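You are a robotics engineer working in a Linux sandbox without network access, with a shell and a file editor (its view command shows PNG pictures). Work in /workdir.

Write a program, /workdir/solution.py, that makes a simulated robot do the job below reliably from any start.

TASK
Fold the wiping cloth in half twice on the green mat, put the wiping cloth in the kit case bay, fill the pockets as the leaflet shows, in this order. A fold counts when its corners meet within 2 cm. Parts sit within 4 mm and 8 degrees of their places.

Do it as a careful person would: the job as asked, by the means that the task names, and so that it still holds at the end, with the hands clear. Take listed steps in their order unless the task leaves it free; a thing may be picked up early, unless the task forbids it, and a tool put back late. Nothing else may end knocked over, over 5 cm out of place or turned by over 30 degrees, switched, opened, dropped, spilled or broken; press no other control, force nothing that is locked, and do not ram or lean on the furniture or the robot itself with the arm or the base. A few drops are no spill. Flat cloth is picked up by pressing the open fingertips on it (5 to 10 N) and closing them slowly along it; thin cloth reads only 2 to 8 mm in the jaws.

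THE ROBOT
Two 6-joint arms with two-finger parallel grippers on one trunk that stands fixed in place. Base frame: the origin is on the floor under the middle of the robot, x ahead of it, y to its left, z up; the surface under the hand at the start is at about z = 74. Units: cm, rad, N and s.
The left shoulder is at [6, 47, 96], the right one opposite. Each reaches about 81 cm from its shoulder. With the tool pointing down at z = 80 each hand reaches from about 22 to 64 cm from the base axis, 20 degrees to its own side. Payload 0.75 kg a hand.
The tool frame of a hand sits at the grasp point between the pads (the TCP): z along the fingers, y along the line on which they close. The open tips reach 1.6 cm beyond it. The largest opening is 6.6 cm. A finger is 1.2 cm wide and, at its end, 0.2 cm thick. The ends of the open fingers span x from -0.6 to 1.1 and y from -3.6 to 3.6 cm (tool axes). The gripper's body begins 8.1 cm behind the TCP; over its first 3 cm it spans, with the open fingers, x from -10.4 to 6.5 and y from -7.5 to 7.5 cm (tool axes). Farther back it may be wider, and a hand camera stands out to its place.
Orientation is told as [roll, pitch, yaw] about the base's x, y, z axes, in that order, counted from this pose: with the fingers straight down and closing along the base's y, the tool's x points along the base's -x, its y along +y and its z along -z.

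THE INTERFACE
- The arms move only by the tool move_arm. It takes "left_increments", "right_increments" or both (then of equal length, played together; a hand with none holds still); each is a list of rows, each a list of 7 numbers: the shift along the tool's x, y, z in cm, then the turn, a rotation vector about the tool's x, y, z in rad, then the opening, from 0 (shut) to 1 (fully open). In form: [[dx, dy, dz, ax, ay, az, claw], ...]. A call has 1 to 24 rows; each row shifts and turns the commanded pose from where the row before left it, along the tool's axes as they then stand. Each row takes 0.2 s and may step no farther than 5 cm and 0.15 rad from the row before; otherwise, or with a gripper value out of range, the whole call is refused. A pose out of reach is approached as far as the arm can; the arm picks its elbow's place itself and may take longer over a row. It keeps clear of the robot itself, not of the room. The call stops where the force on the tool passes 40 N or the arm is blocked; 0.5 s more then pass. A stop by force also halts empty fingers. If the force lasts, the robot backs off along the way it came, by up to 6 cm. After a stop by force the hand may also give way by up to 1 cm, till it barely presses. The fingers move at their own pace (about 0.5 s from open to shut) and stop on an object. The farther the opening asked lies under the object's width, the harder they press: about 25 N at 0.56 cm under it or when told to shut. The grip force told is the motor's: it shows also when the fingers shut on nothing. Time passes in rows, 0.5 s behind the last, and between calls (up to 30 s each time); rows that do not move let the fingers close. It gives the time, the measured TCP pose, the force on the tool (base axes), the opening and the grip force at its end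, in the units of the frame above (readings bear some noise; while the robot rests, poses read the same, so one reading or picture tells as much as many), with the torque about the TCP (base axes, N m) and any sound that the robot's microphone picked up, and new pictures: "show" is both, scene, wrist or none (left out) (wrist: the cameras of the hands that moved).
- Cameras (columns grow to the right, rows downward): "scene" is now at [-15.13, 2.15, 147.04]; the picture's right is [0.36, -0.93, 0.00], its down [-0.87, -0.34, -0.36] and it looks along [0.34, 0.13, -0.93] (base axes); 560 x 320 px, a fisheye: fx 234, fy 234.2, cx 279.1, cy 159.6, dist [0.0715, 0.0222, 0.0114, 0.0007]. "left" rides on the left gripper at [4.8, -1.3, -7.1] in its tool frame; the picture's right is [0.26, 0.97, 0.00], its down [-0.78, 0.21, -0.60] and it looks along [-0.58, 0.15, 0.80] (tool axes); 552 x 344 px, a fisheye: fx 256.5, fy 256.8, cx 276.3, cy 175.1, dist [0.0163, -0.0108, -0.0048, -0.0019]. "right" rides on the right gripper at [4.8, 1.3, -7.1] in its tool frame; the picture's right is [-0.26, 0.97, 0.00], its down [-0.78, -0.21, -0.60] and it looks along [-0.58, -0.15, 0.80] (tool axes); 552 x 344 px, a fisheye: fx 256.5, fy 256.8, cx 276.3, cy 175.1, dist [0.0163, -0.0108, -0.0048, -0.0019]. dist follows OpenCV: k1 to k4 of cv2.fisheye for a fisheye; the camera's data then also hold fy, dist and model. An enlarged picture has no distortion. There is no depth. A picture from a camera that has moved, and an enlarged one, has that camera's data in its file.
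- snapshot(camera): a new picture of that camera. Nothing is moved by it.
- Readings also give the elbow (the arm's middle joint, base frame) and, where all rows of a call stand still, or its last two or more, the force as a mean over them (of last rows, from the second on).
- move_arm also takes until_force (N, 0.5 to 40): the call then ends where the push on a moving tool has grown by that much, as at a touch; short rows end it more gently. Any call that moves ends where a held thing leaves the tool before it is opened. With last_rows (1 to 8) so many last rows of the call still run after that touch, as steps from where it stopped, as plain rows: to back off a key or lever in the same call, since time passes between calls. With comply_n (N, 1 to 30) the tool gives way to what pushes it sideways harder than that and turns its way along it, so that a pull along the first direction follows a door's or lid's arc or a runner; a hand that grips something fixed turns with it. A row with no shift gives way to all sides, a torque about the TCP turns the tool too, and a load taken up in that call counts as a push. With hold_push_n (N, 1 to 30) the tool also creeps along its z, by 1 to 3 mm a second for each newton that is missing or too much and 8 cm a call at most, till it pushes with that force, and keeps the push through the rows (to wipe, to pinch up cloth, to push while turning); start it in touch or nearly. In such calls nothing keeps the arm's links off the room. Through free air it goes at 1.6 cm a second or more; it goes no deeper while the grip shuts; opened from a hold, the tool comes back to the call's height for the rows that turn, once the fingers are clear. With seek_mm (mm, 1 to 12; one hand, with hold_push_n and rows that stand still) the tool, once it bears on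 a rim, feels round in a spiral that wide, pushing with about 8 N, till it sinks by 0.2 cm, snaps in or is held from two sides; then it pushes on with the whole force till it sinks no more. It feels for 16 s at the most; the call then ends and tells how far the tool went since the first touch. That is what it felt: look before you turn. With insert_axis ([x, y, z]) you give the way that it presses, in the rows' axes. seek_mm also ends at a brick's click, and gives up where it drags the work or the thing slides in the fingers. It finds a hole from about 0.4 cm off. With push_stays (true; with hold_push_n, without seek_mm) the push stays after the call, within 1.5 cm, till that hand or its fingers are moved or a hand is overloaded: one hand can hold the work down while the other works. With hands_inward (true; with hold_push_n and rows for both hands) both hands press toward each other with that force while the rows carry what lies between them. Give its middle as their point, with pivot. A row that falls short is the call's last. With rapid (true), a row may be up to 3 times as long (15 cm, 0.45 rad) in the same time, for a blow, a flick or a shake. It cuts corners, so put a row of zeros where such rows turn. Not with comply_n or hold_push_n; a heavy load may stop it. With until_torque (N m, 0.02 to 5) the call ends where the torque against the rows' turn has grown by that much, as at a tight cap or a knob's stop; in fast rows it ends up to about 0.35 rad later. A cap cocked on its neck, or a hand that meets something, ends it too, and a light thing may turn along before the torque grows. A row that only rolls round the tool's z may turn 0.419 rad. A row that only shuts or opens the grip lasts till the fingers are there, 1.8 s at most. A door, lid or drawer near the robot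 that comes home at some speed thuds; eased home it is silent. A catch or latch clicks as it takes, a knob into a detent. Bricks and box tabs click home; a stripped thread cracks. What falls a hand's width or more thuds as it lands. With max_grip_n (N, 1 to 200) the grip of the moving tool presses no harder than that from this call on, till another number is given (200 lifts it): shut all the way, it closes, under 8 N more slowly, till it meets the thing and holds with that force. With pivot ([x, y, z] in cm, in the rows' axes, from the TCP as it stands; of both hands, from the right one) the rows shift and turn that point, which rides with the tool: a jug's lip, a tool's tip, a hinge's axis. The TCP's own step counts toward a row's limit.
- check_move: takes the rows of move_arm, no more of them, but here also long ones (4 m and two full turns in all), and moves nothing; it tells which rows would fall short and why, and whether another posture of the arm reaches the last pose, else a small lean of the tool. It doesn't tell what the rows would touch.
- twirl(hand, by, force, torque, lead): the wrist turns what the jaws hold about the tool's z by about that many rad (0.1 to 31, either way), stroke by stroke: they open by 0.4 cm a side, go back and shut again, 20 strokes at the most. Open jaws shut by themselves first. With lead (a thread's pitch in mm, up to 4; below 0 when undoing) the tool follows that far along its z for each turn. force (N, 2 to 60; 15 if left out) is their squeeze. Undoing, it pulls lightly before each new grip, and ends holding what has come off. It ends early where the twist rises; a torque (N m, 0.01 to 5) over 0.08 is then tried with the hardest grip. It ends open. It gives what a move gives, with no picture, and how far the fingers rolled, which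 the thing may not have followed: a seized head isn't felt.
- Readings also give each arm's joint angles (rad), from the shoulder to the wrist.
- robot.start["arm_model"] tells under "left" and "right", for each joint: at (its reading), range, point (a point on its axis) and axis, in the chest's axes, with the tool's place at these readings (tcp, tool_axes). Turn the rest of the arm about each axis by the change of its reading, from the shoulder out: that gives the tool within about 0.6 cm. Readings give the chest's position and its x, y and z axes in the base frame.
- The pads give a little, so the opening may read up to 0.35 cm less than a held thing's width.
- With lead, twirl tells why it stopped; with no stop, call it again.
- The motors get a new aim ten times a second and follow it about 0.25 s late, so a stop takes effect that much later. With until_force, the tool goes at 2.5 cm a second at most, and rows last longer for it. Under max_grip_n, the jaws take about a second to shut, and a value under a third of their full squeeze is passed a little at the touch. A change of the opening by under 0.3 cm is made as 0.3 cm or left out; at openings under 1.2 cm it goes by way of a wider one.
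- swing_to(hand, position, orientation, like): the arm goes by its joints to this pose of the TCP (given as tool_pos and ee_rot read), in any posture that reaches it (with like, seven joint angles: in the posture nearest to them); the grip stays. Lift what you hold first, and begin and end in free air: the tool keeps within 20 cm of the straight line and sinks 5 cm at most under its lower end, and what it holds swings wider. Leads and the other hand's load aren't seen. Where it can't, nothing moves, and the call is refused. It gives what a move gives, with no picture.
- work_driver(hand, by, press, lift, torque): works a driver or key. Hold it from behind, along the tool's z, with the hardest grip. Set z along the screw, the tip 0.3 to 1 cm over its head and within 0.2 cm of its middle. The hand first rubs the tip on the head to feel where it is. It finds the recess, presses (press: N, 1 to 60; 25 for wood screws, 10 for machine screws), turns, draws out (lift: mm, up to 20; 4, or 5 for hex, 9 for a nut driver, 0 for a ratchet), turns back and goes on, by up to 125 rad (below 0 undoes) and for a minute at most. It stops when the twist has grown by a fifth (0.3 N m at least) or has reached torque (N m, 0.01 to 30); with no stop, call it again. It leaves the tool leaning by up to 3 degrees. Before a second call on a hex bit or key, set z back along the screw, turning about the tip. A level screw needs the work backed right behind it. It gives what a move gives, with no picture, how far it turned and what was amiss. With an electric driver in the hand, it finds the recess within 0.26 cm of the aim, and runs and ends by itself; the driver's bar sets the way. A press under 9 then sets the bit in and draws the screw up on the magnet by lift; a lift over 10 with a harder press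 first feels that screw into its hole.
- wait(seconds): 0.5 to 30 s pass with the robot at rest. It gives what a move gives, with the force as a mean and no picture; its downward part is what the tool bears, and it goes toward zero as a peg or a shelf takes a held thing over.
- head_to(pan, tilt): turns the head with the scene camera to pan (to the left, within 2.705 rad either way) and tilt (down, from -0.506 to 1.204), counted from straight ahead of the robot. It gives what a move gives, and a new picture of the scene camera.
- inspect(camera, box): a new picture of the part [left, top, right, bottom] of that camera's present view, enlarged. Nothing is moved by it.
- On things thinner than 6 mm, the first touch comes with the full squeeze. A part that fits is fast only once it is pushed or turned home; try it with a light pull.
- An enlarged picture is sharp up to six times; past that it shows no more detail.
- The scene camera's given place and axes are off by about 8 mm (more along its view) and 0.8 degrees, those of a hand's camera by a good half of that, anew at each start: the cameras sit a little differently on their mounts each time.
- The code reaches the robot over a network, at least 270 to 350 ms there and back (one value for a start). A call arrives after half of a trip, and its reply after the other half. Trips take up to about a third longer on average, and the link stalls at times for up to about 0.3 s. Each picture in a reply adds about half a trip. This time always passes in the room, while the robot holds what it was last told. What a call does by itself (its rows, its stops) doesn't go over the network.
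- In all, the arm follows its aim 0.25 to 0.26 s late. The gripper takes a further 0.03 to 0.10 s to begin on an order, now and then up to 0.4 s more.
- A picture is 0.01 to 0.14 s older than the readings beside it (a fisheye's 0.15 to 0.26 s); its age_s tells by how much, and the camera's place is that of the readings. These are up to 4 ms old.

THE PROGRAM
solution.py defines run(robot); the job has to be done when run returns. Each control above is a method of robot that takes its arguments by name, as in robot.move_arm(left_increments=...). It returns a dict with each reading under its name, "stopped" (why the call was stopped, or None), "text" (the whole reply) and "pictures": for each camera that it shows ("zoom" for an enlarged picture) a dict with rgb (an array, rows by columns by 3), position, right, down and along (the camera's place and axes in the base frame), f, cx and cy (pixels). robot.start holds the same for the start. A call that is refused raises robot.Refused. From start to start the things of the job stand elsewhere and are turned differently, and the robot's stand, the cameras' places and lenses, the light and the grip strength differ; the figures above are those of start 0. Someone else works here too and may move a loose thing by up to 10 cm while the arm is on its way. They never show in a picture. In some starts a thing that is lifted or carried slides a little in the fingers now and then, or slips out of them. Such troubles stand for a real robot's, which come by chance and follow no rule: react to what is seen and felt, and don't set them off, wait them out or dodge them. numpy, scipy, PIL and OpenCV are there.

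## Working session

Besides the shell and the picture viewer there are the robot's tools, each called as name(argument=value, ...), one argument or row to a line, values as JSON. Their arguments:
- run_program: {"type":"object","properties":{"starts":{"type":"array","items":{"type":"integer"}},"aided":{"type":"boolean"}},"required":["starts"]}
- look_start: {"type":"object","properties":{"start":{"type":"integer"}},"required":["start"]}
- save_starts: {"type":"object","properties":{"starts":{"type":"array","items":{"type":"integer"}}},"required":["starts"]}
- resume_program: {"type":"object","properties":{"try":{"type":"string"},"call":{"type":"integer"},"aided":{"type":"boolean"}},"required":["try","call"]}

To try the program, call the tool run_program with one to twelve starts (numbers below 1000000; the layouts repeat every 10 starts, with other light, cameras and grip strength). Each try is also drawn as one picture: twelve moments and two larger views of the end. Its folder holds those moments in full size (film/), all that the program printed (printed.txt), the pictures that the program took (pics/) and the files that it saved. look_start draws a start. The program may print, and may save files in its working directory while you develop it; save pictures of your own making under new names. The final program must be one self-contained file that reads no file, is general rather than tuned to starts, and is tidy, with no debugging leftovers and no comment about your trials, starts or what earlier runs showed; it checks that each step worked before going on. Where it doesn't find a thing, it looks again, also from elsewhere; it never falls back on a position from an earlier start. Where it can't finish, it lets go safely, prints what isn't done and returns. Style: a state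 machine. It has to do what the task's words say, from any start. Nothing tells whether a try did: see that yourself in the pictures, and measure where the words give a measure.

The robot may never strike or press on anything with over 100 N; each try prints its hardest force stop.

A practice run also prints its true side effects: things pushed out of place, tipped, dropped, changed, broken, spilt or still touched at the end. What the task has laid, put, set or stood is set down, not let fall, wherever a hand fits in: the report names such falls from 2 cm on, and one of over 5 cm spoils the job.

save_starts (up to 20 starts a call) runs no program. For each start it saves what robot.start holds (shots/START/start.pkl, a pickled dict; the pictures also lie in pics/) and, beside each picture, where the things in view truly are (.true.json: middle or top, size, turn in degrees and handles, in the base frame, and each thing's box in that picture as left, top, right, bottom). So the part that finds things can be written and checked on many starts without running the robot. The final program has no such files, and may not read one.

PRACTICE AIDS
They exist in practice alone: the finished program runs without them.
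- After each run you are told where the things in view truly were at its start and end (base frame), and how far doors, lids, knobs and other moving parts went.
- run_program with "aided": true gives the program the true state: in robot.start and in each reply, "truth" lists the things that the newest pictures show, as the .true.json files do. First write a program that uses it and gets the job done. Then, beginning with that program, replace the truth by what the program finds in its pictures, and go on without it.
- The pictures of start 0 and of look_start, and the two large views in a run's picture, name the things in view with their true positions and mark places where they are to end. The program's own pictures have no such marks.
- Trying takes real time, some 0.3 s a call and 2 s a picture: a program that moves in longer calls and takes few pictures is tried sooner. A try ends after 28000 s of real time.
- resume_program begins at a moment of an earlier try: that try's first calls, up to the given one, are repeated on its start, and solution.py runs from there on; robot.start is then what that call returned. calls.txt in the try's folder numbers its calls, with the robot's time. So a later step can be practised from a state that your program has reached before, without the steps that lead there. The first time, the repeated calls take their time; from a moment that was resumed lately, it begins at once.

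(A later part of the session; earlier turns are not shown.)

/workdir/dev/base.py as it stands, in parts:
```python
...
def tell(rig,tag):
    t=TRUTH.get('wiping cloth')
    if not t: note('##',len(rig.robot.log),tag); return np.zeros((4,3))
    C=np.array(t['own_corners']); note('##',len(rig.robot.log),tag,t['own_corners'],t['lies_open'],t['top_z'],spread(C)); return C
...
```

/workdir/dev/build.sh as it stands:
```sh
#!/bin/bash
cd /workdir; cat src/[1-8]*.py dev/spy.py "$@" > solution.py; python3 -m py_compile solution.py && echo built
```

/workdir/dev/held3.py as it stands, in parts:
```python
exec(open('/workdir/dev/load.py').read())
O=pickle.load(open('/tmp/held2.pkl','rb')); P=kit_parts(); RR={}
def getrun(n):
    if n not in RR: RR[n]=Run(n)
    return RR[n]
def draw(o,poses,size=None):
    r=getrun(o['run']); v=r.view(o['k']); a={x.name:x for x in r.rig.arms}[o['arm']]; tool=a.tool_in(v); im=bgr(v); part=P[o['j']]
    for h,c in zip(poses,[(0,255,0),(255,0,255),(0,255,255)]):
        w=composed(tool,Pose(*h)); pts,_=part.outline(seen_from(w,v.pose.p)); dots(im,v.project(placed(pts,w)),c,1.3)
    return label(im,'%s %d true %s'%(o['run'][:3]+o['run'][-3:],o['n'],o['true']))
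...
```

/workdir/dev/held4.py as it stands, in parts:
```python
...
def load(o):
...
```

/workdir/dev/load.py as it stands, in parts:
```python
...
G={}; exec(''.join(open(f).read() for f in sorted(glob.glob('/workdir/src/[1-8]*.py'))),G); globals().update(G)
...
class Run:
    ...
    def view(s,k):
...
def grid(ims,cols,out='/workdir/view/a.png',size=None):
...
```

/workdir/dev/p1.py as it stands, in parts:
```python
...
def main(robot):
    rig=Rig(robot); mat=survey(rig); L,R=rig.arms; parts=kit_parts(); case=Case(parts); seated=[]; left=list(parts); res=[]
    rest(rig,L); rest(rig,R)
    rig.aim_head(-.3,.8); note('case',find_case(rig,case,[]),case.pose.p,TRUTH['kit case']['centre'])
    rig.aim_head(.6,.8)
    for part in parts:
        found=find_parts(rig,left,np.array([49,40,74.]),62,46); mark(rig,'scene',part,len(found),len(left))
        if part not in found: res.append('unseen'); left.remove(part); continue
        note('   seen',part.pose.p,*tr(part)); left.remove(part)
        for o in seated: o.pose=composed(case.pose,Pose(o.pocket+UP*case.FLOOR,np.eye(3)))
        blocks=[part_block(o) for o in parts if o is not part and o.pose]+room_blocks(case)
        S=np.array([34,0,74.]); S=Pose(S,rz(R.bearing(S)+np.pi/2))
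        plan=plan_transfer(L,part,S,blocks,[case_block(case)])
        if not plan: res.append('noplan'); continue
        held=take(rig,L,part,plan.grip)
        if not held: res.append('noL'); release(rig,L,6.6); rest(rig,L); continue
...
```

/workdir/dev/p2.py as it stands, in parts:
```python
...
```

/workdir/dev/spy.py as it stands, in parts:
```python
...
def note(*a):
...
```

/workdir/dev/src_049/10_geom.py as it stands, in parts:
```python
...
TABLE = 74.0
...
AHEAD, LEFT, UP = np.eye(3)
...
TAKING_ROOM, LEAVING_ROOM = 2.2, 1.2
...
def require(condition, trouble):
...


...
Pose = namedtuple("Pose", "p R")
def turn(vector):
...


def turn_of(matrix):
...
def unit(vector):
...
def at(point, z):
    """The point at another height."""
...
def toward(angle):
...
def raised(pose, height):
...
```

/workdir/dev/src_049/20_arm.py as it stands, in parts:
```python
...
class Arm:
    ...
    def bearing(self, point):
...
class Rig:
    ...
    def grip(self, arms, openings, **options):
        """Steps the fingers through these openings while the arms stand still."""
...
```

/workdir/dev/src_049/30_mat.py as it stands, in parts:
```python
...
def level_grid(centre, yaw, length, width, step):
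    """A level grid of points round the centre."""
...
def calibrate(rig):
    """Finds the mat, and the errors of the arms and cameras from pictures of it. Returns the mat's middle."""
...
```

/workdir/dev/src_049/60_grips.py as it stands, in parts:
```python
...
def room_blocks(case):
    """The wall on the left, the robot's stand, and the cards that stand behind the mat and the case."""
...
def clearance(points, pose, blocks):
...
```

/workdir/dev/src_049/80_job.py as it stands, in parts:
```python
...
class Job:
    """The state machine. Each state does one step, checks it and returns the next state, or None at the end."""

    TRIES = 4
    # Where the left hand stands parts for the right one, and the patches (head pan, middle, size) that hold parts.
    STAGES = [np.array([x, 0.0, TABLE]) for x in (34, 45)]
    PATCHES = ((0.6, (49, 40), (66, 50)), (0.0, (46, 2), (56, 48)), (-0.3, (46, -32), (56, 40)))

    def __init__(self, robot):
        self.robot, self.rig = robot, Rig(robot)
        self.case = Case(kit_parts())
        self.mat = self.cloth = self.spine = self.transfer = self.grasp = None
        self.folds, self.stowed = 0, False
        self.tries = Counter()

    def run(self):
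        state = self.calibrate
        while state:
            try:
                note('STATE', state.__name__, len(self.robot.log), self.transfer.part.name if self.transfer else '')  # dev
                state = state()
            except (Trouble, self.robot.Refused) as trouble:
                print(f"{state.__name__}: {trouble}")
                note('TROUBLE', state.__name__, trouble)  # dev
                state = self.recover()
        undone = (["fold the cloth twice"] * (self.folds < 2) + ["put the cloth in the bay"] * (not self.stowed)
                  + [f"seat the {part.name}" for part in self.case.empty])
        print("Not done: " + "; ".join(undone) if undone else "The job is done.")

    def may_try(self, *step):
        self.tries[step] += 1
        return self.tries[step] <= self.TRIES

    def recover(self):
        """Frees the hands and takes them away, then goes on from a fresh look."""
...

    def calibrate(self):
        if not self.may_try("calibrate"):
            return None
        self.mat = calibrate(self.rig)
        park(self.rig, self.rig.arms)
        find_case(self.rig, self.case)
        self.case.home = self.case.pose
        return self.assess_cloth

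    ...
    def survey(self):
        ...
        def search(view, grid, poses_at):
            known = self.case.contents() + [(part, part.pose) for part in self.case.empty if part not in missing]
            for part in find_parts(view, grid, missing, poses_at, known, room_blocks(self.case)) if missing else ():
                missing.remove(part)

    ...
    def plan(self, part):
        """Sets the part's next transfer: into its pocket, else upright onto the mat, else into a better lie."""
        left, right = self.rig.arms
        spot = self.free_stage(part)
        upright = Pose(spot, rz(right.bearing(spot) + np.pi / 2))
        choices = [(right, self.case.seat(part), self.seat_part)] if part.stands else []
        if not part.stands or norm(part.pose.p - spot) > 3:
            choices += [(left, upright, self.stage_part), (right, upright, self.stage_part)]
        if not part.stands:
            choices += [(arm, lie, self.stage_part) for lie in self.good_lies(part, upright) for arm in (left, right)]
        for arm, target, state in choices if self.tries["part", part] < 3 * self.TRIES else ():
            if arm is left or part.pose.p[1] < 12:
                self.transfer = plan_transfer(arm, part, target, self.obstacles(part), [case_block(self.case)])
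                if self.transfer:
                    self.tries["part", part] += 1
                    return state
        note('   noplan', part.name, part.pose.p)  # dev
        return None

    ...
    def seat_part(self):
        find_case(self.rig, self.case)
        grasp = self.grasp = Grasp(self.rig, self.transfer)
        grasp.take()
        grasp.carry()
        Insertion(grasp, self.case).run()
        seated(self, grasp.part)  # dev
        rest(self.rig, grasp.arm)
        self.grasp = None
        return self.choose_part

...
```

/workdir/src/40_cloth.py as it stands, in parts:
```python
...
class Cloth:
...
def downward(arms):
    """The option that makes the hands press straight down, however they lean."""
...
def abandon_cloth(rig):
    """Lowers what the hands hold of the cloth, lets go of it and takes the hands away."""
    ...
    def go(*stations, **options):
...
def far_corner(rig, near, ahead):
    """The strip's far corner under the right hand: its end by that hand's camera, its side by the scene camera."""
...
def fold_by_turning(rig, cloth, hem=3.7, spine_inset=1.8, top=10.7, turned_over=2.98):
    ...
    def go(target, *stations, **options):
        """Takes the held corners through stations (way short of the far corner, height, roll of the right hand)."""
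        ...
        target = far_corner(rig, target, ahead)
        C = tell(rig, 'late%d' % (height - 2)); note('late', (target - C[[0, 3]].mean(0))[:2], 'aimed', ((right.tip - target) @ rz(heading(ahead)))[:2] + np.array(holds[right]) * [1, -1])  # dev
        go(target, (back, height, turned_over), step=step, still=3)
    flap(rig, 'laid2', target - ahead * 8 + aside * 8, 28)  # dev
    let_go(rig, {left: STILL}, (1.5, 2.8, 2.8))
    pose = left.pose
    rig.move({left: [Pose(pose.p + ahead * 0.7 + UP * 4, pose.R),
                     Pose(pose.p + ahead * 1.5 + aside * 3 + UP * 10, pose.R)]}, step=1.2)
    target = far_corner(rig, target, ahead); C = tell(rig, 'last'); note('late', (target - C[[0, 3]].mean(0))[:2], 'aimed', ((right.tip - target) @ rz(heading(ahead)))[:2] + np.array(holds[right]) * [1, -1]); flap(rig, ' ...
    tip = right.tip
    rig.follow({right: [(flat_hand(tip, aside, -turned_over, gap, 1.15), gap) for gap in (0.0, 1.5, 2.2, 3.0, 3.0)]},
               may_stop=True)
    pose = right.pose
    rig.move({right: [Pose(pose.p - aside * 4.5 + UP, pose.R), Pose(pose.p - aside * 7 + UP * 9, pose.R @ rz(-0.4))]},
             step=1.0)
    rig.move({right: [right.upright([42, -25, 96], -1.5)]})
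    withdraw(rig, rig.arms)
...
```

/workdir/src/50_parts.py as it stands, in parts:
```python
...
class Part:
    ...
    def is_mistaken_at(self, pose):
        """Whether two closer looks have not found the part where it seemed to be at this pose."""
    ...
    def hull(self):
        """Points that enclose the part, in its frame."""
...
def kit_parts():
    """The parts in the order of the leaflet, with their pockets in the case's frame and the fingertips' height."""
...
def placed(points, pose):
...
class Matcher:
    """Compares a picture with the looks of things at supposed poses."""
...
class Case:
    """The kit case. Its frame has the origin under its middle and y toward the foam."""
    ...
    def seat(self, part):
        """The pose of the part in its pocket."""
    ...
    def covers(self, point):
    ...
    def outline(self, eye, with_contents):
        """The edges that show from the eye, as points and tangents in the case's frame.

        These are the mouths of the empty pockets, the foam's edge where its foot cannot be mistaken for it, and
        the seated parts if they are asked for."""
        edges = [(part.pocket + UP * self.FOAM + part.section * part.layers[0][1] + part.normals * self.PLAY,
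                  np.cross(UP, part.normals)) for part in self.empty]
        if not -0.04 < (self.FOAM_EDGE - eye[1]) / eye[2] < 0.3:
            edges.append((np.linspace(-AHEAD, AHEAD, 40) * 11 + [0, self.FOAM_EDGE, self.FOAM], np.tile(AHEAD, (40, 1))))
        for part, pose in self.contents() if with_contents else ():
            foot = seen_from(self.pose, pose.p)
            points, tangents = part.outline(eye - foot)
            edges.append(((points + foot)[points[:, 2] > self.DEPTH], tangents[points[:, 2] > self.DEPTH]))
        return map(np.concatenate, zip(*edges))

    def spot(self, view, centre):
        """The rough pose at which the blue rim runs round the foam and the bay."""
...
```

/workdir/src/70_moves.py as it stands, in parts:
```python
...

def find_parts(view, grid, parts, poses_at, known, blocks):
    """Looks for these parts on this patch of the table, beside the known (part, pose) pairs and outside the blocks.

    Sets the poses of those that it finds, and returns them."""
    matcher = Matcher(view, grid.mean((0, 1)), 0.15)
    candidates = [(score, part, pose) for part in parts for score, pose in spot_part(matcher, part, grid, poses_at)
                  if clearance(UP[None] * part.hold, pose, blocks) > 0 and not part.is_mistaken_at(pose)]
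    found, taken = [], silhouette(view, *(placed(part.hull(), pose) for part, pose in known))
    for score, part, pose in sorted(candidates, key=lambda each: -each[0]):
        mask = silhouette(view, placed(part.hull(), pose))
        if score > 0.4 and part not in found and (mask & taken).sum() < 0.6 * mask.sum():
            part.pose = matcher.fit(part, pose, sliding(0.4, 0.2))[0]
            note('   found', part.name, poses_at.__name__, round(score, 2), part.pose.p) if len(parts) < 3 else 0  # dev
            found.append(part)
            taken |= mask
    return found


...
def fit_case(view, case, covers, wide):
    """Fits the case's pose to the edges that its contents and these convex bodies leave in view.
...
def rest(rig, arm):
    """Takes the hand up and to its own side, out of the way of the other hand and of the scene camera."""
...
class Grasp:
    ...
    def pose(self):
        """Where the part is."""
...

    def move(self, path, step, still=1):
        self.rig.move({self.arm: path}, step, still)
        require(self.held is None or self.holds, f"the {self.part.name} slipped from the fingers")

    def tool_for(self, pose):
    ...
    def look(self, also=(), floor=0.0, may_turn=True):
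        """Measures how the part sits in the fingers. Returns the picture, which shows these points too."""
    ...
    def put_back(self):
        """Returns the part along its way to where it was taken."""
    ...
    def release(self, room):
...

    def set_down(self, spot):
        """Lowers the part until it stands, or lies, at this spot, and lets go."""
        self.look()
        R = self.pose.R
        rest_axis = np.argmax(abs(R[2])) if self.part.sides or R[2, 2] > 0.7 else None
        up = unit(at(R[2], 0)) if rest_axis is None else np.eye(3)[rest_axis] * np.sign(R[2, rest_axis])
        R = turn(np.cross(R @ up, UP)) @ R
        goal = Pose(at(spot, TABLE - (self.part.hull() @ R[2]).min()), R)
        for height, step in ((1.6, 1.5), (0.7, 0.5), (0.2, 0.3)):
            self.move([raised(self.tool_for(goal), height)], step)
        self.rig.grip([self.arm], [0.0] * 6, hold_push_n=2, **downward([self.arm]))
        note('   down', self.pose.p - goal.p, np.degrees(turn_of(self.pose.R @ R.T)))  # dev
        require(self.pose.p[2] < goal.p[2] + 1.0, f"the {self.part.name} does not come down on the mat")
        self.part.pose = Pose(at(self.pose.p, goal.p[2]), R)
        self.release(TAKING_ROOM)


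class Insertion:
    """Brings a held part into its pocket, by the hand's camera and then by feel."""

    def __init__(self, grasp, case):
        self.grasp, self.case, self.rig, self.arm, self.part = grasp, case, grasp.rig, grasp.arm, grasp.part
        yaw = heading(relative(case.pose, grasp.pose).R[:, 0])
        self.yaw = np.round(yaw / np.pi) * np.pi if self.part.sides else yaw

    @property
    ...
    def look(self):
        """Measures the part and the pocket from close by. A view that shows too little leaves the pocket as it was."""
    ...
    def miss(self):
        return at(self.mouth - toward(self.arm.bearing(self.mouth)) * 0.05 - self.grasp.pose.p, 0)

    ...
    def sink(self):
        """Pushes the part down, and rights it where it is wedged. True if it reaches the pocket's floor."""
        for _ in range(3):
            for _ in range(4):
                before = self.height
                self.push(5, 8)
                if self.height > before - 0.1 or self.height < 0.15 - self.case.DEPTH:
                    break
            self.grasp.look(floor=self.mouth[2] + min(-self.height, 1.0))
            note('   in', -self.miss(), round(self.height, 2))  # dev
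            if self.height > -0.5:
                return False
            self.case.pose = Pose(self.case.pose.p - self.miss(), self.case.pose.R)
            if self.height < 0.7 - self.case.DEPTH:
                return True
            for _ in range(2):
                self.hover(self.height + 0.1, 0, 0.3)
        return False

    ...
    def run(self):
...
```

```bash
cd /workdir; python3 - <<'E'
def rep(a,b):
    global s
    assert s.count(a)==1,(s.count(a),a); s=s.replace(a,b)
s=open('src/70_moves.py').read()
rep('''def find_parts(view, grid, parts, poses_at, known, blocks):
    """Looks for these parts on this patch of the table, beside the known (part, pose) pairs and outside the blocks.

    Sets the poses of those that it finds, and returns them."""
    matcher = Matcher(view, grid.mean((0, 1)), 0.15)
''','''def find_parts(view, grid, parts, poses_at, known, case):
    """Looks for these parts on this patch of the table, beside the known (part, pose) pairs.

    Sets the poses of those that it finds, and returns them. Among the case's colours it takes a better match."""
    matcher, blocks = Matcher(view, grid.mean((0, 1)), 0.15), room_blocks(case)
''')
rep('''                  if clearance(UP[None] * part.hold, pose, blocks) > 0 and not part.is_mistaken_at(pose)]''',
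'''                  if score > (0.5 if case.covers(pose.p) else 0.4) and not part.is_mistaken_at(pose)
                  and clearance(UP[None] * part.hold, pose, blocks) > 0]''')
rep("if score > 0.4 and part not in found","if part not in found")
rep('''    def move(self, path, step, still=1):
        self.rig.move({self.arm: path}, step, still)''','''    def move(self, path, step, still=1, may_stop=False):
        self.rig.move({self.arm: path}, step, still, may_stop=may_stop)''')
a=s.index("    def set_down(self, spot):"); b=s.index("class Insertion:")
s=s[:a]+'''    def lower(self, spot):
        """Levels the part and lowers it over this spot until it touches. True if what it touches is the table."""
        self.look()
        R = self.pose.R
        rest_axis = np.argmax(abs(R[2])) if self.part.sides or R[2, 2] > 0.7 else None
        up = unit(at(R[2], 0)) if rest_axis is None else np.eye(3)[rest_axis] * np.sign(R[2, rest_axis])
        R = turn(np.cross(R @ up, UP)) @ R
        goal = Pose(at(spot, TABLE - (self.part.hull() @ R[2]).min()), R)
        for height, step in ((1.6, 1.5), (0.7, 0.5), (0.2, 0.3)):
            self.move([raised(self.tool_for(goal), height)], step, may_stop=True)
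        self.rig.grip([self.arm], [0.0] * 6, hold_push_n=2, may_stop=True, **downward([self.arm]))
        note('   down', self.pose.p - goal.p, np.degrees(turn_of(self.pose.R @ R.T)))  # dev
        self.part.pose = Pose(at(self.pose.p, goal.p[2]), R)
        return self.pose.p[2] < goal.p[2] + 1.0

    def set_down(self, spot):
        """Stands or lays the part at this spot and lets go."""
        down = self.lower(spot)
        if not down:
            self.move([raised(self.arm.pose, 3)], 1.5)
            down = self.lower(spot)
        self.release(TAKING_ROOM)
        require(down, f"the {self.part.name} came to rest above the table")


'''+s[b:]
rep('''        return at(self.mouth - toward(self.arm.bearing(self.mouth)) * 0.05 - self.grasp.pose.p, 0)''',
'''        """The way to the pocket's middle from the part's foot, or from where its axis enters the foam."""
        point = placed(UP * max(0, -self.height), self.grasp.pose)
        return at(self.mouth - toward(self.arm.bearing(self.mouth)) * 0.05 - point, 0)''')
open('src/70_moves.py','w').write(s)

s=open('src/80_job.py').read()
rep('''                note('TROUBLE', state.__name__, trouble)  # dev
                state = self.recover()
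''','''                note('TROUBLE', state.__name__, trouble)  # dev
                self.troubles += 1
                state = self.recover if self.troubles < self.TROUBLES + self.TRIES else None
''')
rep("    TRIES = 4\n","    TRIES, TROUBLES = 4, 20\n")
rep("self.folds, self.stowed = 0, False","self.folds, self.stowed, self.troubles = 0, False, 0")
a=s.index("        for _ in range(3):\n            try:"); b=s.index("    def calibrate(self):")
s=s[:a]+'''        if self.stowed:
            self.free_hands()
        else:
            abandon_cloth(self.rig)
        if self.troubles >= self.TROUBLES:
            return None
        return self.calibrate if self.case.home is None else self.choose_part if self.stowed else self.assess_cloth

    def free_hands(self):
        """Takes a held part back to where it was or, where that way is barred, sets it down on the spot."""
        grasp = self.grasp
        if grasp and not grasp.holds:
            grasp.release(TAKING_ROOM)
        elif grasp and self.may_try("put back", grasp, tries=2):
            grasp.put_back()
        elif grasp:
            grasp.set_down(grasp.pose.p)
        self.grasp = None
        for arm in self.rig.arms:
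            rest(self.rig, arm)

'''+s[b:]
rep('''    def may_try(self, *step):
        self.tries[step] += 1
        return self.tries[step] <= self.TRIES''','''    def may_try(self, *step, tries=TRIES):
        self.tries[step] += 1
        return self.tries[step] <= tries''')
rep("known, room_blocks(self.case)) if missing","known, self.case) if missing")
rep('''        choices = [(right, self.case.seat(part), self.seat_part)] if part.stands else []
''','''        choices = []
        if part.stands and self.tries["insertion", part] < self.TRIES:
            choices += [(right, self.case.seat(part), self.seat_part)]
''')
rep('''        Insertion(grasp, self.case).run()
''','''        self.tries["insertion", grasp.part] += 1
        Insertion(grasp, self.case).run()
''')
open('src/80_job.py','w').write(s)
s=open('src/40_cloth.py').read()
a=s.index("    target = far_corner(rig, target, ahead); C = tell(rig, 'last')"); b=s.index("\n",a)+1
s=s[:a]+s[b:]
open('src/40_cloth.py','w').write(s)
E
cat > dev/final.sh <<'E'
#!/bin/bash
cd /workdir; cat src/[1-8]*.py | grep -v '# dev$' > ${1:-solution.py}; python3 -m py_compile ${1:-solution.py} && echo built; awk 'length>120{print FILENAME": "FNR" long"}' ${1:-solution.py}; python3 -m pyflakes ${1:-solution.py} 2>&1 | head
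E
chmod +x dev/final.sh; dev/final.sh /tmp/final.py; wc -l /tmp/final.py; cat dev/k.py | head -70; cat src/30_mat.py
```

```text
built
/tmp/final.py: 1314 long
python3.13: No module named pyflakes
2065 /tmp/final.py
exec(open('/workdir/dev/dry.py').read())
Cloth0=Cloth; O=dict(OPT); F0={k:G[k] for k in('fold_by_hanging','slide_strip','fold_by_turning','twist','draw_into_bay')}
def fake(centre,l,w,yaw=0):
    c=Cloth0.__new__(Cloth0); c.points=level_grid(at(centre,0),yaw,l,w,.2).reshape(-1,3); c.centre=at(centre,0); c.length,c.width,c.yaw,c.area=max(l,w),min(l,w),yaw,l*w; return c
for no in range(10):
  T=world(no)
  for v in map(int,sys.argv[1:]):
    rig,bad=dry(no); G['NO']=no+10*v; G['OPT'].update(O); G['TRUTH'].update(T); C=np.array(T['wiping cloth']['own_corners'])
    S={'c':fake(C.mean(0),32.3,32.3,heading(C[2]-C[1]))}
    G['calibrate']=lambda r:at(T['green mat']['top'],74); G['Cloth']=lambda *a,**k:S['c']; G['find_mouth']=lambda r,e,a:(e,2.)
    def fc(rig,K): K.pose=Pose(at(T['kit case']['centre'],74),rz(np.radians(T['kit case']['yaw'])))
    G['find_case']=fc; G['held_corner']=lambda r:(2.95,3.2); G['Job'].choose_part=None
    def wrapf(k,f):
        def g(rig,*a): F0[k](rig,*a); S['c']=f(*a)
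        G[k]=g
    wrapf('fold_by_hanging',lambda c,y:fake([40.8,y],16,32)); wrapf('slide_strip',lambda c,s,g:fake(g,32,16))
    def ft(rig,c):
        F0['fold_by_turning'].__globals__['Cloth']=lambda r,p,span,**k:c if span==40 else fake([55-.4*c.centre[1]-8,c.centre[1]],16,16)
        F0['fold_by_turning'](rig,c); G['Cloth']=lambda *a,**k:S['c']; S['c']=fake([55-.4*c.centre[1]-8,c.centre[1]],16,16)
    G['fold_by_turning']=ft
    wrapf('twist',lambda arm,c,g,a,*h:fake(g,16,16,a)); wrapf('draw_into_bay',lambda c,b:fake(b.centre,16,16,heading(b.entry)))
    try: G['main'](rig.F())
    except Exception: print(no,v,traceback.format_exc()[-400:])
    show(G['NO'],bad)


# ---------------------------------------------------------------- colours and edges

def shares(view):
    """Red, green and blue as shares of each pixel's brightness."""
    return np.moveaxis(view.rgb / (view.rgb.sum(-1, keepdims=True) + 30), -1, 0)


def greenness(view):
    red, green, _ = shares(view)
    return 3 * (green - red)


def yellow_mask(view):
    red, green, blue = shares(view)
    return (green - blue > 0.17) & (red - green > -0.02) & (red - green < 0.16)


def blue_mask(view):
    red, green, blue = shares(view)
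    return (blue - green > 0.08) & (blue - red > 0.15)


def largest(mask):
    labels, count = ndimage.label(mask)
    return labels == 1 + np.argmax(np.bincount(labels.ravel())[1:]) if count else mask


def pixels_of(mask):
    return np.argwhere(mask)[:, ::-1].astype(float)


def polygon_edges(corners, count):
    """Points along the sides of a level, anticlockwise polygon, with the sides' directions."""
    corners = np.asarray(corners, float)
    sides = np.roll(corners, -1, 0) - corners
    steps = (np.arange(count) + 0.5) / count
    points = corners[:, None] + sides[:, None] * steps[None, :, None]
    return points.reshape(-1, 3), np.repeat(unit(sides), count, 0)


def rectangle(centre, yaw, length, width):
    signs = np.array([[-1, -1, 0], [1, -1, 0], [1, 1, 0], [-1, 1, 0]]) / 2
    return centre + (signs * [length, width, 0]) @ rz(yaw).T


def level_grid(centre, yaw, length, width, step):
    """A level grid of points round the centre."""
    along, across = np.meshgrid(np.arange(-length / 2, length / 2, step), np.arange(-width / 2, width / 2, step),
                                indexing="ij")
    return centre + along[..., None] * toward(yaw) + across[..., None] * toward(yaw + np.pi / 2)


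def trace_edges(view, image, hidden, points, tangents, reach, least):
    """Looks across a model outline for the steepest inward rise of the image.

    Returns the edge pixels, their inward normals and which of them were found."""
    pixels = view.project(points)
    normals = unit(view.project(points + 0.05 * tangents) - pixels)[:, ::-1] * [1, -1]
    inward = view.project(points + 0.05 * np.cross(UP, tangents)) - pixels
    normals *= np.sign((inward * normals).sum(1))[:, None]
    offsets = np.arange(-reach - 2, reach + 2.1, 0.5)
    grid = pixels[:, None] + normals[:, None] * offsets[None, :, None]
    slope = 2 * ndimage.gaussian_filter1d(sample(image, grid), 2, axis=1, order=1)
    slope[ndimage.maximum_filter1d(sample(hidden.astype(np.float32), grid, 1.0), 11, axis=1) > 0] = 0
    best = np.clip(slope.argmax(1), 1, len(offsets) - 2)
    before, peak, after = (slope[np.arange(len(points)), best + k] for k in (-1, 0, 1))
    ahead = unit(points - view.pose.p) @ view.pose.R[:, 2] > 0.3
    found = ahead & (peak > least) & (before > 0) & (after > 0) & (peak >= np.maximum(before, after))
    offset = offsets[best] + 0.25 * (before - after) / np.minimum(before - 2 * peak + after, -1e-9)
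    return pixels + normals * offset[:, None], normals, found


# ---------------------------------------------------------------- the mat, and calibration on it

def mat_outline(mat):
    return polygon_edges(rectangle(at(mat, TABLE), mat[2], MAT_SIDE, MAT_SIDE), 50)


def mat_layers(view):
    """The image in which the mat's edge rises, and the mask of what may cover that edge."""
    return greenness(view), (view.rgb.max(-1) < 55) | yellow_mask(view) | blue_mask(view)


def find_mat(view):
    """The mat's middle and turn, roughly, or None."""
    green = ((greenness(view) > 0.3) & ~blue_mask(view)).astype(np.float32)
    covered = np.maximum(green, yellow_mask(view))
    best, mat = 0.8, None
    for yaw in np.radians(np.arange(-44, 45, 2)):
        points = level_grid(np.array([46.0, 0.0, TABLE]), yaw, 90, 100, 0.5)
        score = cv2.blur(sample(covered, view.project(points)), (int(2 * MAT_SIDE),) * 2)
        if score.max() > best:
            best, mat = score.max(), np.r_[points.reshape(-1, 3)[score.argmax(), :2], yaw]
    return mat


def fit_to_mat(views, place, spread, reaches):
    """Fits unknowns so that the mat's outline falls on its edges in all the views.

    place(unknowns) gives the mat and the views' poses. Returns the unknowns and the share of edges that agree."""
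    layers = [mat_layers(view) for view in views]
    unknowns = np.zeros(len(spread))
    for reach in reaches:
        mat, poses = place(unknowns)
        traces = [trace_edges(view.placed(pose), *layer, *mat_outline(mat), reach, 0.05)
                  for view, pose, layer in zip(views, poses, layers)]

        def misses(scaled):
            mat, poses = place(scaled * spread)
            points = mat_outline(mat)[0]
            return np.concatenate([((view.placed(pose).project(points[found]) - edges[found]) * normals[found]).sum(1)
                                   for view, pose, (edges, normals, found) in zip(views, poses, traces)])

        scale = max(0.7, reach / 6)
        soften = lambda miss: np.sign(miss) * scale * np.sqrt(np.log1p((miss / scale) ** 2))
        unknowns = spread * least_squares(lambda scaled: np.r_[soften(misses(scaled)), 2 * scaled],
                                          unknowns / spread, max_nfev=12).x
    miss = misses(unknowns / spread)
    return unknowns, (abs(miss) < 1.5).sum() / (len(views) * len(mat_outline(mat)[0]))


def calibrate_arms(rig, mat, views):
    """Finds the arms' errors and the mat's true place from (arm, view) pairs of the mat."""
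    def place(unknowns):
        for k, arm in enumerate(rig.arms):
            arm.error, arm.rise = unknowns[4 + 12 * k:16 + 12 * k], unknowns[3]
        return mat + unknowns[:3], [arm.camera_at(arm.tool_in(view)) for arm, view in views]

    spread = np.r_[2.0, 2.0, 0.03, 0.25, Arm.SPREAD, Arm.SPREAD]
    unknowns, agreement = fit_to_mat([view for _, view in views], place, spread, (30, 16, 8, 4, 3))
    return place(unknowns)[0], agreement


def calibrate_scene(rig, mat, view):
    """Finds the scene camera's error from one view of the mat."""
    def place(unknowns):
        rig.scene_error = unknowns
        return mat, [rig.corrected(view).pose]

    unknowns, agreement = fit_to_mat([view], place, np.array([1.5] * 3 + [0.03] * 3), (24, 10, 4, 3))
    place(unknowns)
    return agreement


def calibrate(rig):
    """Finds the mat, and the errors of the arms and cameras from pictures of it. Returns the mat's middle."""
    rig.move({arm: [arm.upright([30, 45 * arm.side, 106], 0)] for arm in rig.arms})
    rig.aim_head(0)
    scene = rig.zoom(rectangle(np.array([46, 4, TABLE]), 0, 56, 62))
    mat = find_mat(scene)
    require(mat is not None, "the green mat is not in view")
    views = []
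    for x, y, z, yaw, lean in ((-14, 16, 100, 0, 0), (-16, 16, 89, 0, 0), (-6, 16, 92, 0.7, 0.55),
                               (0, 17, 92, 2.6, 0), (0, 26, 97, 2.0, 0), (-14, 17, 89, 1.5, 0)):
        rig.move({arm: [arm.upright(at(mat, z) + [x, y * arm.side, 0], -yaw * arm.side, lean)] for arm in rig.arms},
                 still=3)
        views += [(arm, rig.snapshot(arm)) for arm in rig.arms]
    mat, agreement = calibrate_arms(rig, mat, views)
    scene_agreement = calibrate_scene(rig, mat, scene)
    calibrated(rig, mat, agreement, scene_agreement)  # dev
    require(agreement > 0.25 and scene_agreement > 0.4, "the pictures of the mat do not agree")
    return at(mat, TABLE)
```

```bash
cd /workdir; sed -n 1314p /tmp/final.py; python3 - <<'E'
s=open('src/50_parts.py').read()
a="""            edges.append((np.linspace(-AHEAD, AHEAD, 40) * 11 + [0, self.FOAM_EDGE, self.FOAM], np.tile(AHEAD, (40, 1))))
"""
b="""            points = np.linspace(-AHEAD, AHEAD, 40) * 11 + [0, self.FOAM_EDGE, self.FOAM]
            edges.append((points, np.tile(AHEAD, (40, 1))))
"""
assert a in s; open('src/50_parts.py','w').write(s.replace(a,b))
E
cat > dev/c1.py <<'E'
def main(robot):
    Job(robot).run()
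E
cat dev/kp.py; cat dev/dry.py; dev/build.sh dev/base.py dev/c1.py; (python3 dev/k.py 0 2>&1 | cut -c1-200 | tail -30) & (python3 dev/kp.py up 0 1 2 3 2>&1 | cut -c1-200 | tail -20); wait
```

```text
            edges.append((np.linspace(-AHEAD, AHEAD, 40) * 11 + [0, self.FOAM_EDGE, self.FOAM], np.tile(AHEAD, (40, 1))))
exec(open('/workdir/dev/dry.py').read())
import time
mode=sys.argv[1]
for no in map(int,sys.argv[2:]):
    T=world(no%10); rig,bad=dry(no); t0=time.time(); rs=np.random.RandomState(no); log=[]; G['TRUTH'].clear()
    G['calibrate']=lambda r:at(T['green mat']['top'],74)
    def fc(rig,K): K.pose=Pose(at(T['kit case']['centre'],74),rz(np.radians(T['kit case']['yaw'])))
    G['find_case']=fc; G['fit_case']=lambda *a:1.
    class M:
        def __init__(s,*a): pass
        def search(s,*a): return 1.,None
    G['Matcher']=M
    def survey(job):
        if mode!='up' and len(job.case.empty)==8: job.case.empty=job.case.parts[no//10%8:]
        if mode!='up' and job.case.parts[no//10%8] not in job.case.empty: job.case.empty=[]
        for p in job.case.empty:
            if p.pose is None:
                p.pose=Pose(at(T[p.name]['centre'],74),rz(np.radians(T[p.name]['yaw'])))
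                k=NAMES.index(p.name)
                if mode=='lie' and k==no//10%8: p.pose=laid(p,p.pose.p,rs.uniform(0,6.28))
                if mode=='mat': p.pose=laid(p,[rs.uniform(28,58),rs.uniform(-14,22),0],rs.uniform(0,6.28)) if k==no//10%8 else p.pose
        return list(job.case.empty) if mode=='up' else job.case.empty[:1]
    G['Job'].survey=survey
    def si(rig,arm,part): si.p=part
    G['sight']=si; G['pose_in_hand']=lambda v,t,p,h:h
    def nt(*a):
        if a[0]=='STATE' and a[1] in('stage_part','seat_part'): log.append(a[1][:2]+str(NAMES.index(a[3])))
        if a[0] in('TROUBLE','   noplan'): log.append(str(a[1])[:6]+'!')
    G['note']=nt
    play0=rig.play
    def play(rows,may_stop=False,**o):
        if 'hold_push_n' in o and o['hold_push_n']>2: rows={rig.right:[(-UP*.8*(rig.right.tip[2]>75.2+si.p.hold+.4),STILL,0.)]}
        r=play0(rows,**o)
        for a in rows:
            if a.opening==0: a.gap=si.p.width(unit(at(si.p.pose.R.T@a.pose.R[:,1],0))) if not hasattr(a,'w') else a.w; a.w=a.gap
            elif hasattr(a,'w'): del a.w
        return r
    rig.play=play
    try: G['parts_only'](rig.F())
    except Exception: print(no,traceback.format_exc()[-700:])
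    print(no,*log,'%.0fs'%(time.time()-t0),len(rig.F.log)); mode=='up' and show(no,bad)
"kinematic dry run of solution.py with a fake robot and a fake cloth"
import pickle,sys,os,json,glob,traceback,numpy as np
os.makedirs('/tmp/dry',exist_ok=True); os.chdir('/tmp/dry')
G={}; exec(open('/workdir/solution.py').read(),G); globals().update(G)
LIM=np.array([[-3.05,3.05],[-1.8,1.22],[.04,3.1],[-3.05,3.05],[-1.83,2.19],[-3.05,3.05]])
def margin(a,g):
    q=a.inverse(g); return min((q-LIM[:,0]).min(),(LIM[:,1]-q).min(),(q[4]-.2),(60.3-norm(g.p-g.R[:,2]*a.HAND-a.shoulder))/10)
def world(no):
    T={}
    for f in sorted(glob.glob(f'/workdir/shots/{no}/pics/*.true.json')):
        d=json.load(open(f)); T.update({t['name']:t for t in (d if isinstance(d,list) else d['things'])})
    return T
Rig0=Rig
def dry(no):
    st=pickle.load(open('/workdir/shots/%d/start.pkl'%(no%10),'rb'))
    class F:
        start=st; log=[]
        class Refused(Exception): pass
    rig=Rig0(F()); rig.F=F; bad=[]
    def play(rows,**o):
        for a,rs in rows.items():
            p,R=a.read
            for s,w,g in rs:
                q0=a.inverse(Pose(p,R)); p,R=p+s,turn(w)@R; m=margin(a,Pose(p,R))
                who=[f.name for f in traceback.extract_stack()[-6:-1]]
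                if m<.02 or norm(s)>4.9 or norm(w)>.149 or g>6.6 or abs(a.inverse(Pose(p,R))-q0).max()>1: bad.append((a.name,len(F.log),who[-4:],p.round(0).tolist(),a.inverse(Pose(p,R)).round(1).tolist(),round(norm(s),1),round(norm(w),2)))
            a.read=Pose(p,R); a.aim=R; a.opening=g; a.gap=max(g,.4)
        F.log.append(1); return True
    rig.play=play; rig.zoom=rig.snapshot=lambda *a:rig.right.whole; rig.aim_head=lambda *a:None; G['Rig']=lambda r:rig; G['note']=lambda *a:None; G['keep']=lambda *a,**k:None
    return rig,bad
def show(no,bad):
    seen=set()
    for b in bad:
        if (b[0],b[1]//4) not in seen: print(no,b); seen.add((b[0],b[1]//4))
built
  File "/workdir/dev/kp.py", line 39, in <module>
    try: G['parts_only'](rig.F())
         ~^^^^^^^^^^^^^^
KeyError: 'parts_only'

1 0s 0
2 Traceback (most recent call last):
  File "/workdir/dev/kp.py", line 39, in <module>
    try: G['parts_only'](rig.F())
         ~^^^^^^^^^^^^^^
KeyError: 'parts_only'

2 0s 0
3 Traceback (most recent call last):
  File "/workdir/dev/kp.py", line 39, in <module>
    try: G['parts_only'](rig.F())
         ~^^^^^^^^^^^^^^
KeyError: 'parts_only'

3 0s 0
Not done: seat the air duster can; seat the swab tube; seat the solvent bottle; seat the grease stick; seat the wipes box; seat the ferrule cleaner; seat the eye loupe; seat the dust cap pot
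Not done: seat the air duster can; seat the swab tube; seat the solvent bottle; seat the grease stick; seat the wipes box; seat the ferrule cleaner; seat the eye loupe; seat the dust cap pot
Not done: seat the air duster can; seat the swab tube; seat the solvent bottle; seat the grease stick; seat the wipes box; seat the ferrule cleaner; seat the eye loupe; seat the dust cap pot
Not done: seat the air duster can; seat the swab tube; seat the solvent bottle; seat the grease stick; seat the wipes box; seat the ferrule cleaner; seat the eye loupe; seat the dust cap pot
Not done: seat the air duster can; seat the swab tube; seat the solvent bottle; seat the grease stick; seat the wipes box; seat the ferrule cleaner; seat the eye loupe; seat the dust cap pot
Not done: seat the air duster can; seat the swab tube; seat the solvent bottle; seat the grease stick; seat the wipes box; seat the ferrule cleaner; seat the eye loupe; seat the dust cap pot
Not done: seat the air duster can; seat the swab tube; seat the solvent bottle; seat the grease stick; seat the wipes box; seat the ferrule cleaner; seat the eye loupe; seat the dust cap pot
Not done: seat the air duster can; seat the swab tube; seat the solvent bottle; seat the grease stick; seat the wipes box; seat the ferrule cleaner; seat the eye loupe; seat the dust cap pot
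Not done: seat the air duster can; seat the swab tube; seat the solvent bottle; seat the grease stick; seat the wipes box; seat the ferrule cleaner; seat the eye loupe; seat the dust cap pot
Not done: seat the air duster can; seat the swab tube; seat the solvent bottle; seat the grease stick; seat the wipes box; seat the ferrule cleaner; seat the eye loupe; seat the dust cap pot
```

```bash
cd /workdir; head -4 dev/p2.py > dev/p3.py; sed -i "s/G\['pose_in_hand'\]=lambda v,t,p,h:h/G['pose_in_hand']=lambda v,t,p,h,*a:h/" dev/kp.py; dev/build.sh dev/base.py dev/p3.py dev/c1.py; (python3 dev/kp.py lie 0 11 22 33 44 2>&1 | cut -c1-200 | tail -12) & (python3 dev/kp.py up 0 1 2 3 2>&1 | cut -c1-200 | tail -20); wait
cat > /tmp/d.py <<'E'
exec(open('/workdir/dev/held3.py').read().split("if __name__")[0])
# the unchanged callers of the restructured matcher still work
G['note']=G['mark']=lambda *a:0
r=getrun('049_start404'); S=pickle.load(open(r.d+'state.pkl','rb')); K=Case(kit_parts())
n=[n for n in S if 'case' in S[n]][0]; k=[k for k,p in enumerate(r.pics) if p[0]['n']==n][0]
K.pose=Pose(*S[n]['case']); b=K.pose; print(fit_case(r.view(k),K,[],True),K.pose.p-b.p)
n=int([l for l in open(r.d+'log.txt') if 'STATE choose_part' in l][0].split()[2]); k=[k for k,p in enumerate(r.pics) if p[0]['n']>n and p[1]=='zoom'][0]
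g=level_grid(at((49,40),TABLE),0,66,50,.4); print([(p.name,p.pose.p.round(1)) for p in find_parts(r.view(k),g,K.parts,standing,[],K)])
E
python3 /tmp/d.py
```

```text
built
The job is done.
0 st0 se0 1s 38
The job is done.
11 st1 se1 1s 38
The job is done.
22 st2 st2 se2 2s 53
The job is done.
33 st3 se3 1s 38
The job is done.
44 st4 st4 se4 1s 53
The job is done.
0 st0 se0 st1 se1 st2 se2 st3 se3 st4 se4 st5 se5 st6 se6 st7 se7 5s 283
The job is done.
1 st0 se0 st1 se1 st2 se2 st3 se3 st4 se4 st5 se5 st6 se6 st7 se7 5s 283
The job is done.
2 st0 se0 st1 se1 st2 se2 st3 se3 st4 se4 st5 se5 st6 se6 st7 se7 5s 283
The job is done.
3 st0 se0 st1 se1 st2 se2 st3 se3 st4 se4 st5 se5 st6 se6 st7 se7 6s 283
0.5754716981132075 [0.   0.03 0.  ]
[('eye loupe', array([44.6, 30.8, 74. ])), ('dust cap pot', array([52.9, 41.7, 74. ])), ('ferrule cleaner', array([35.3, 28.8, 74. ])), ('air duster can', array([30.7, 41.9, 74. ])), ('solvent bottle', array([59.3, 37.7, 74. ])), ('swab tube', array([68.7, 23.4, 74. ])), ('wipes box', array([28.7, 33.9, 74. ])), ('grease stick', array([23.2, 36.4, 74. ]))]
```

```bash
cd /workdir; dev/build.sh dev/base.py dev/c1.py; cp -r src dev/src_050
```

```text
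built
```

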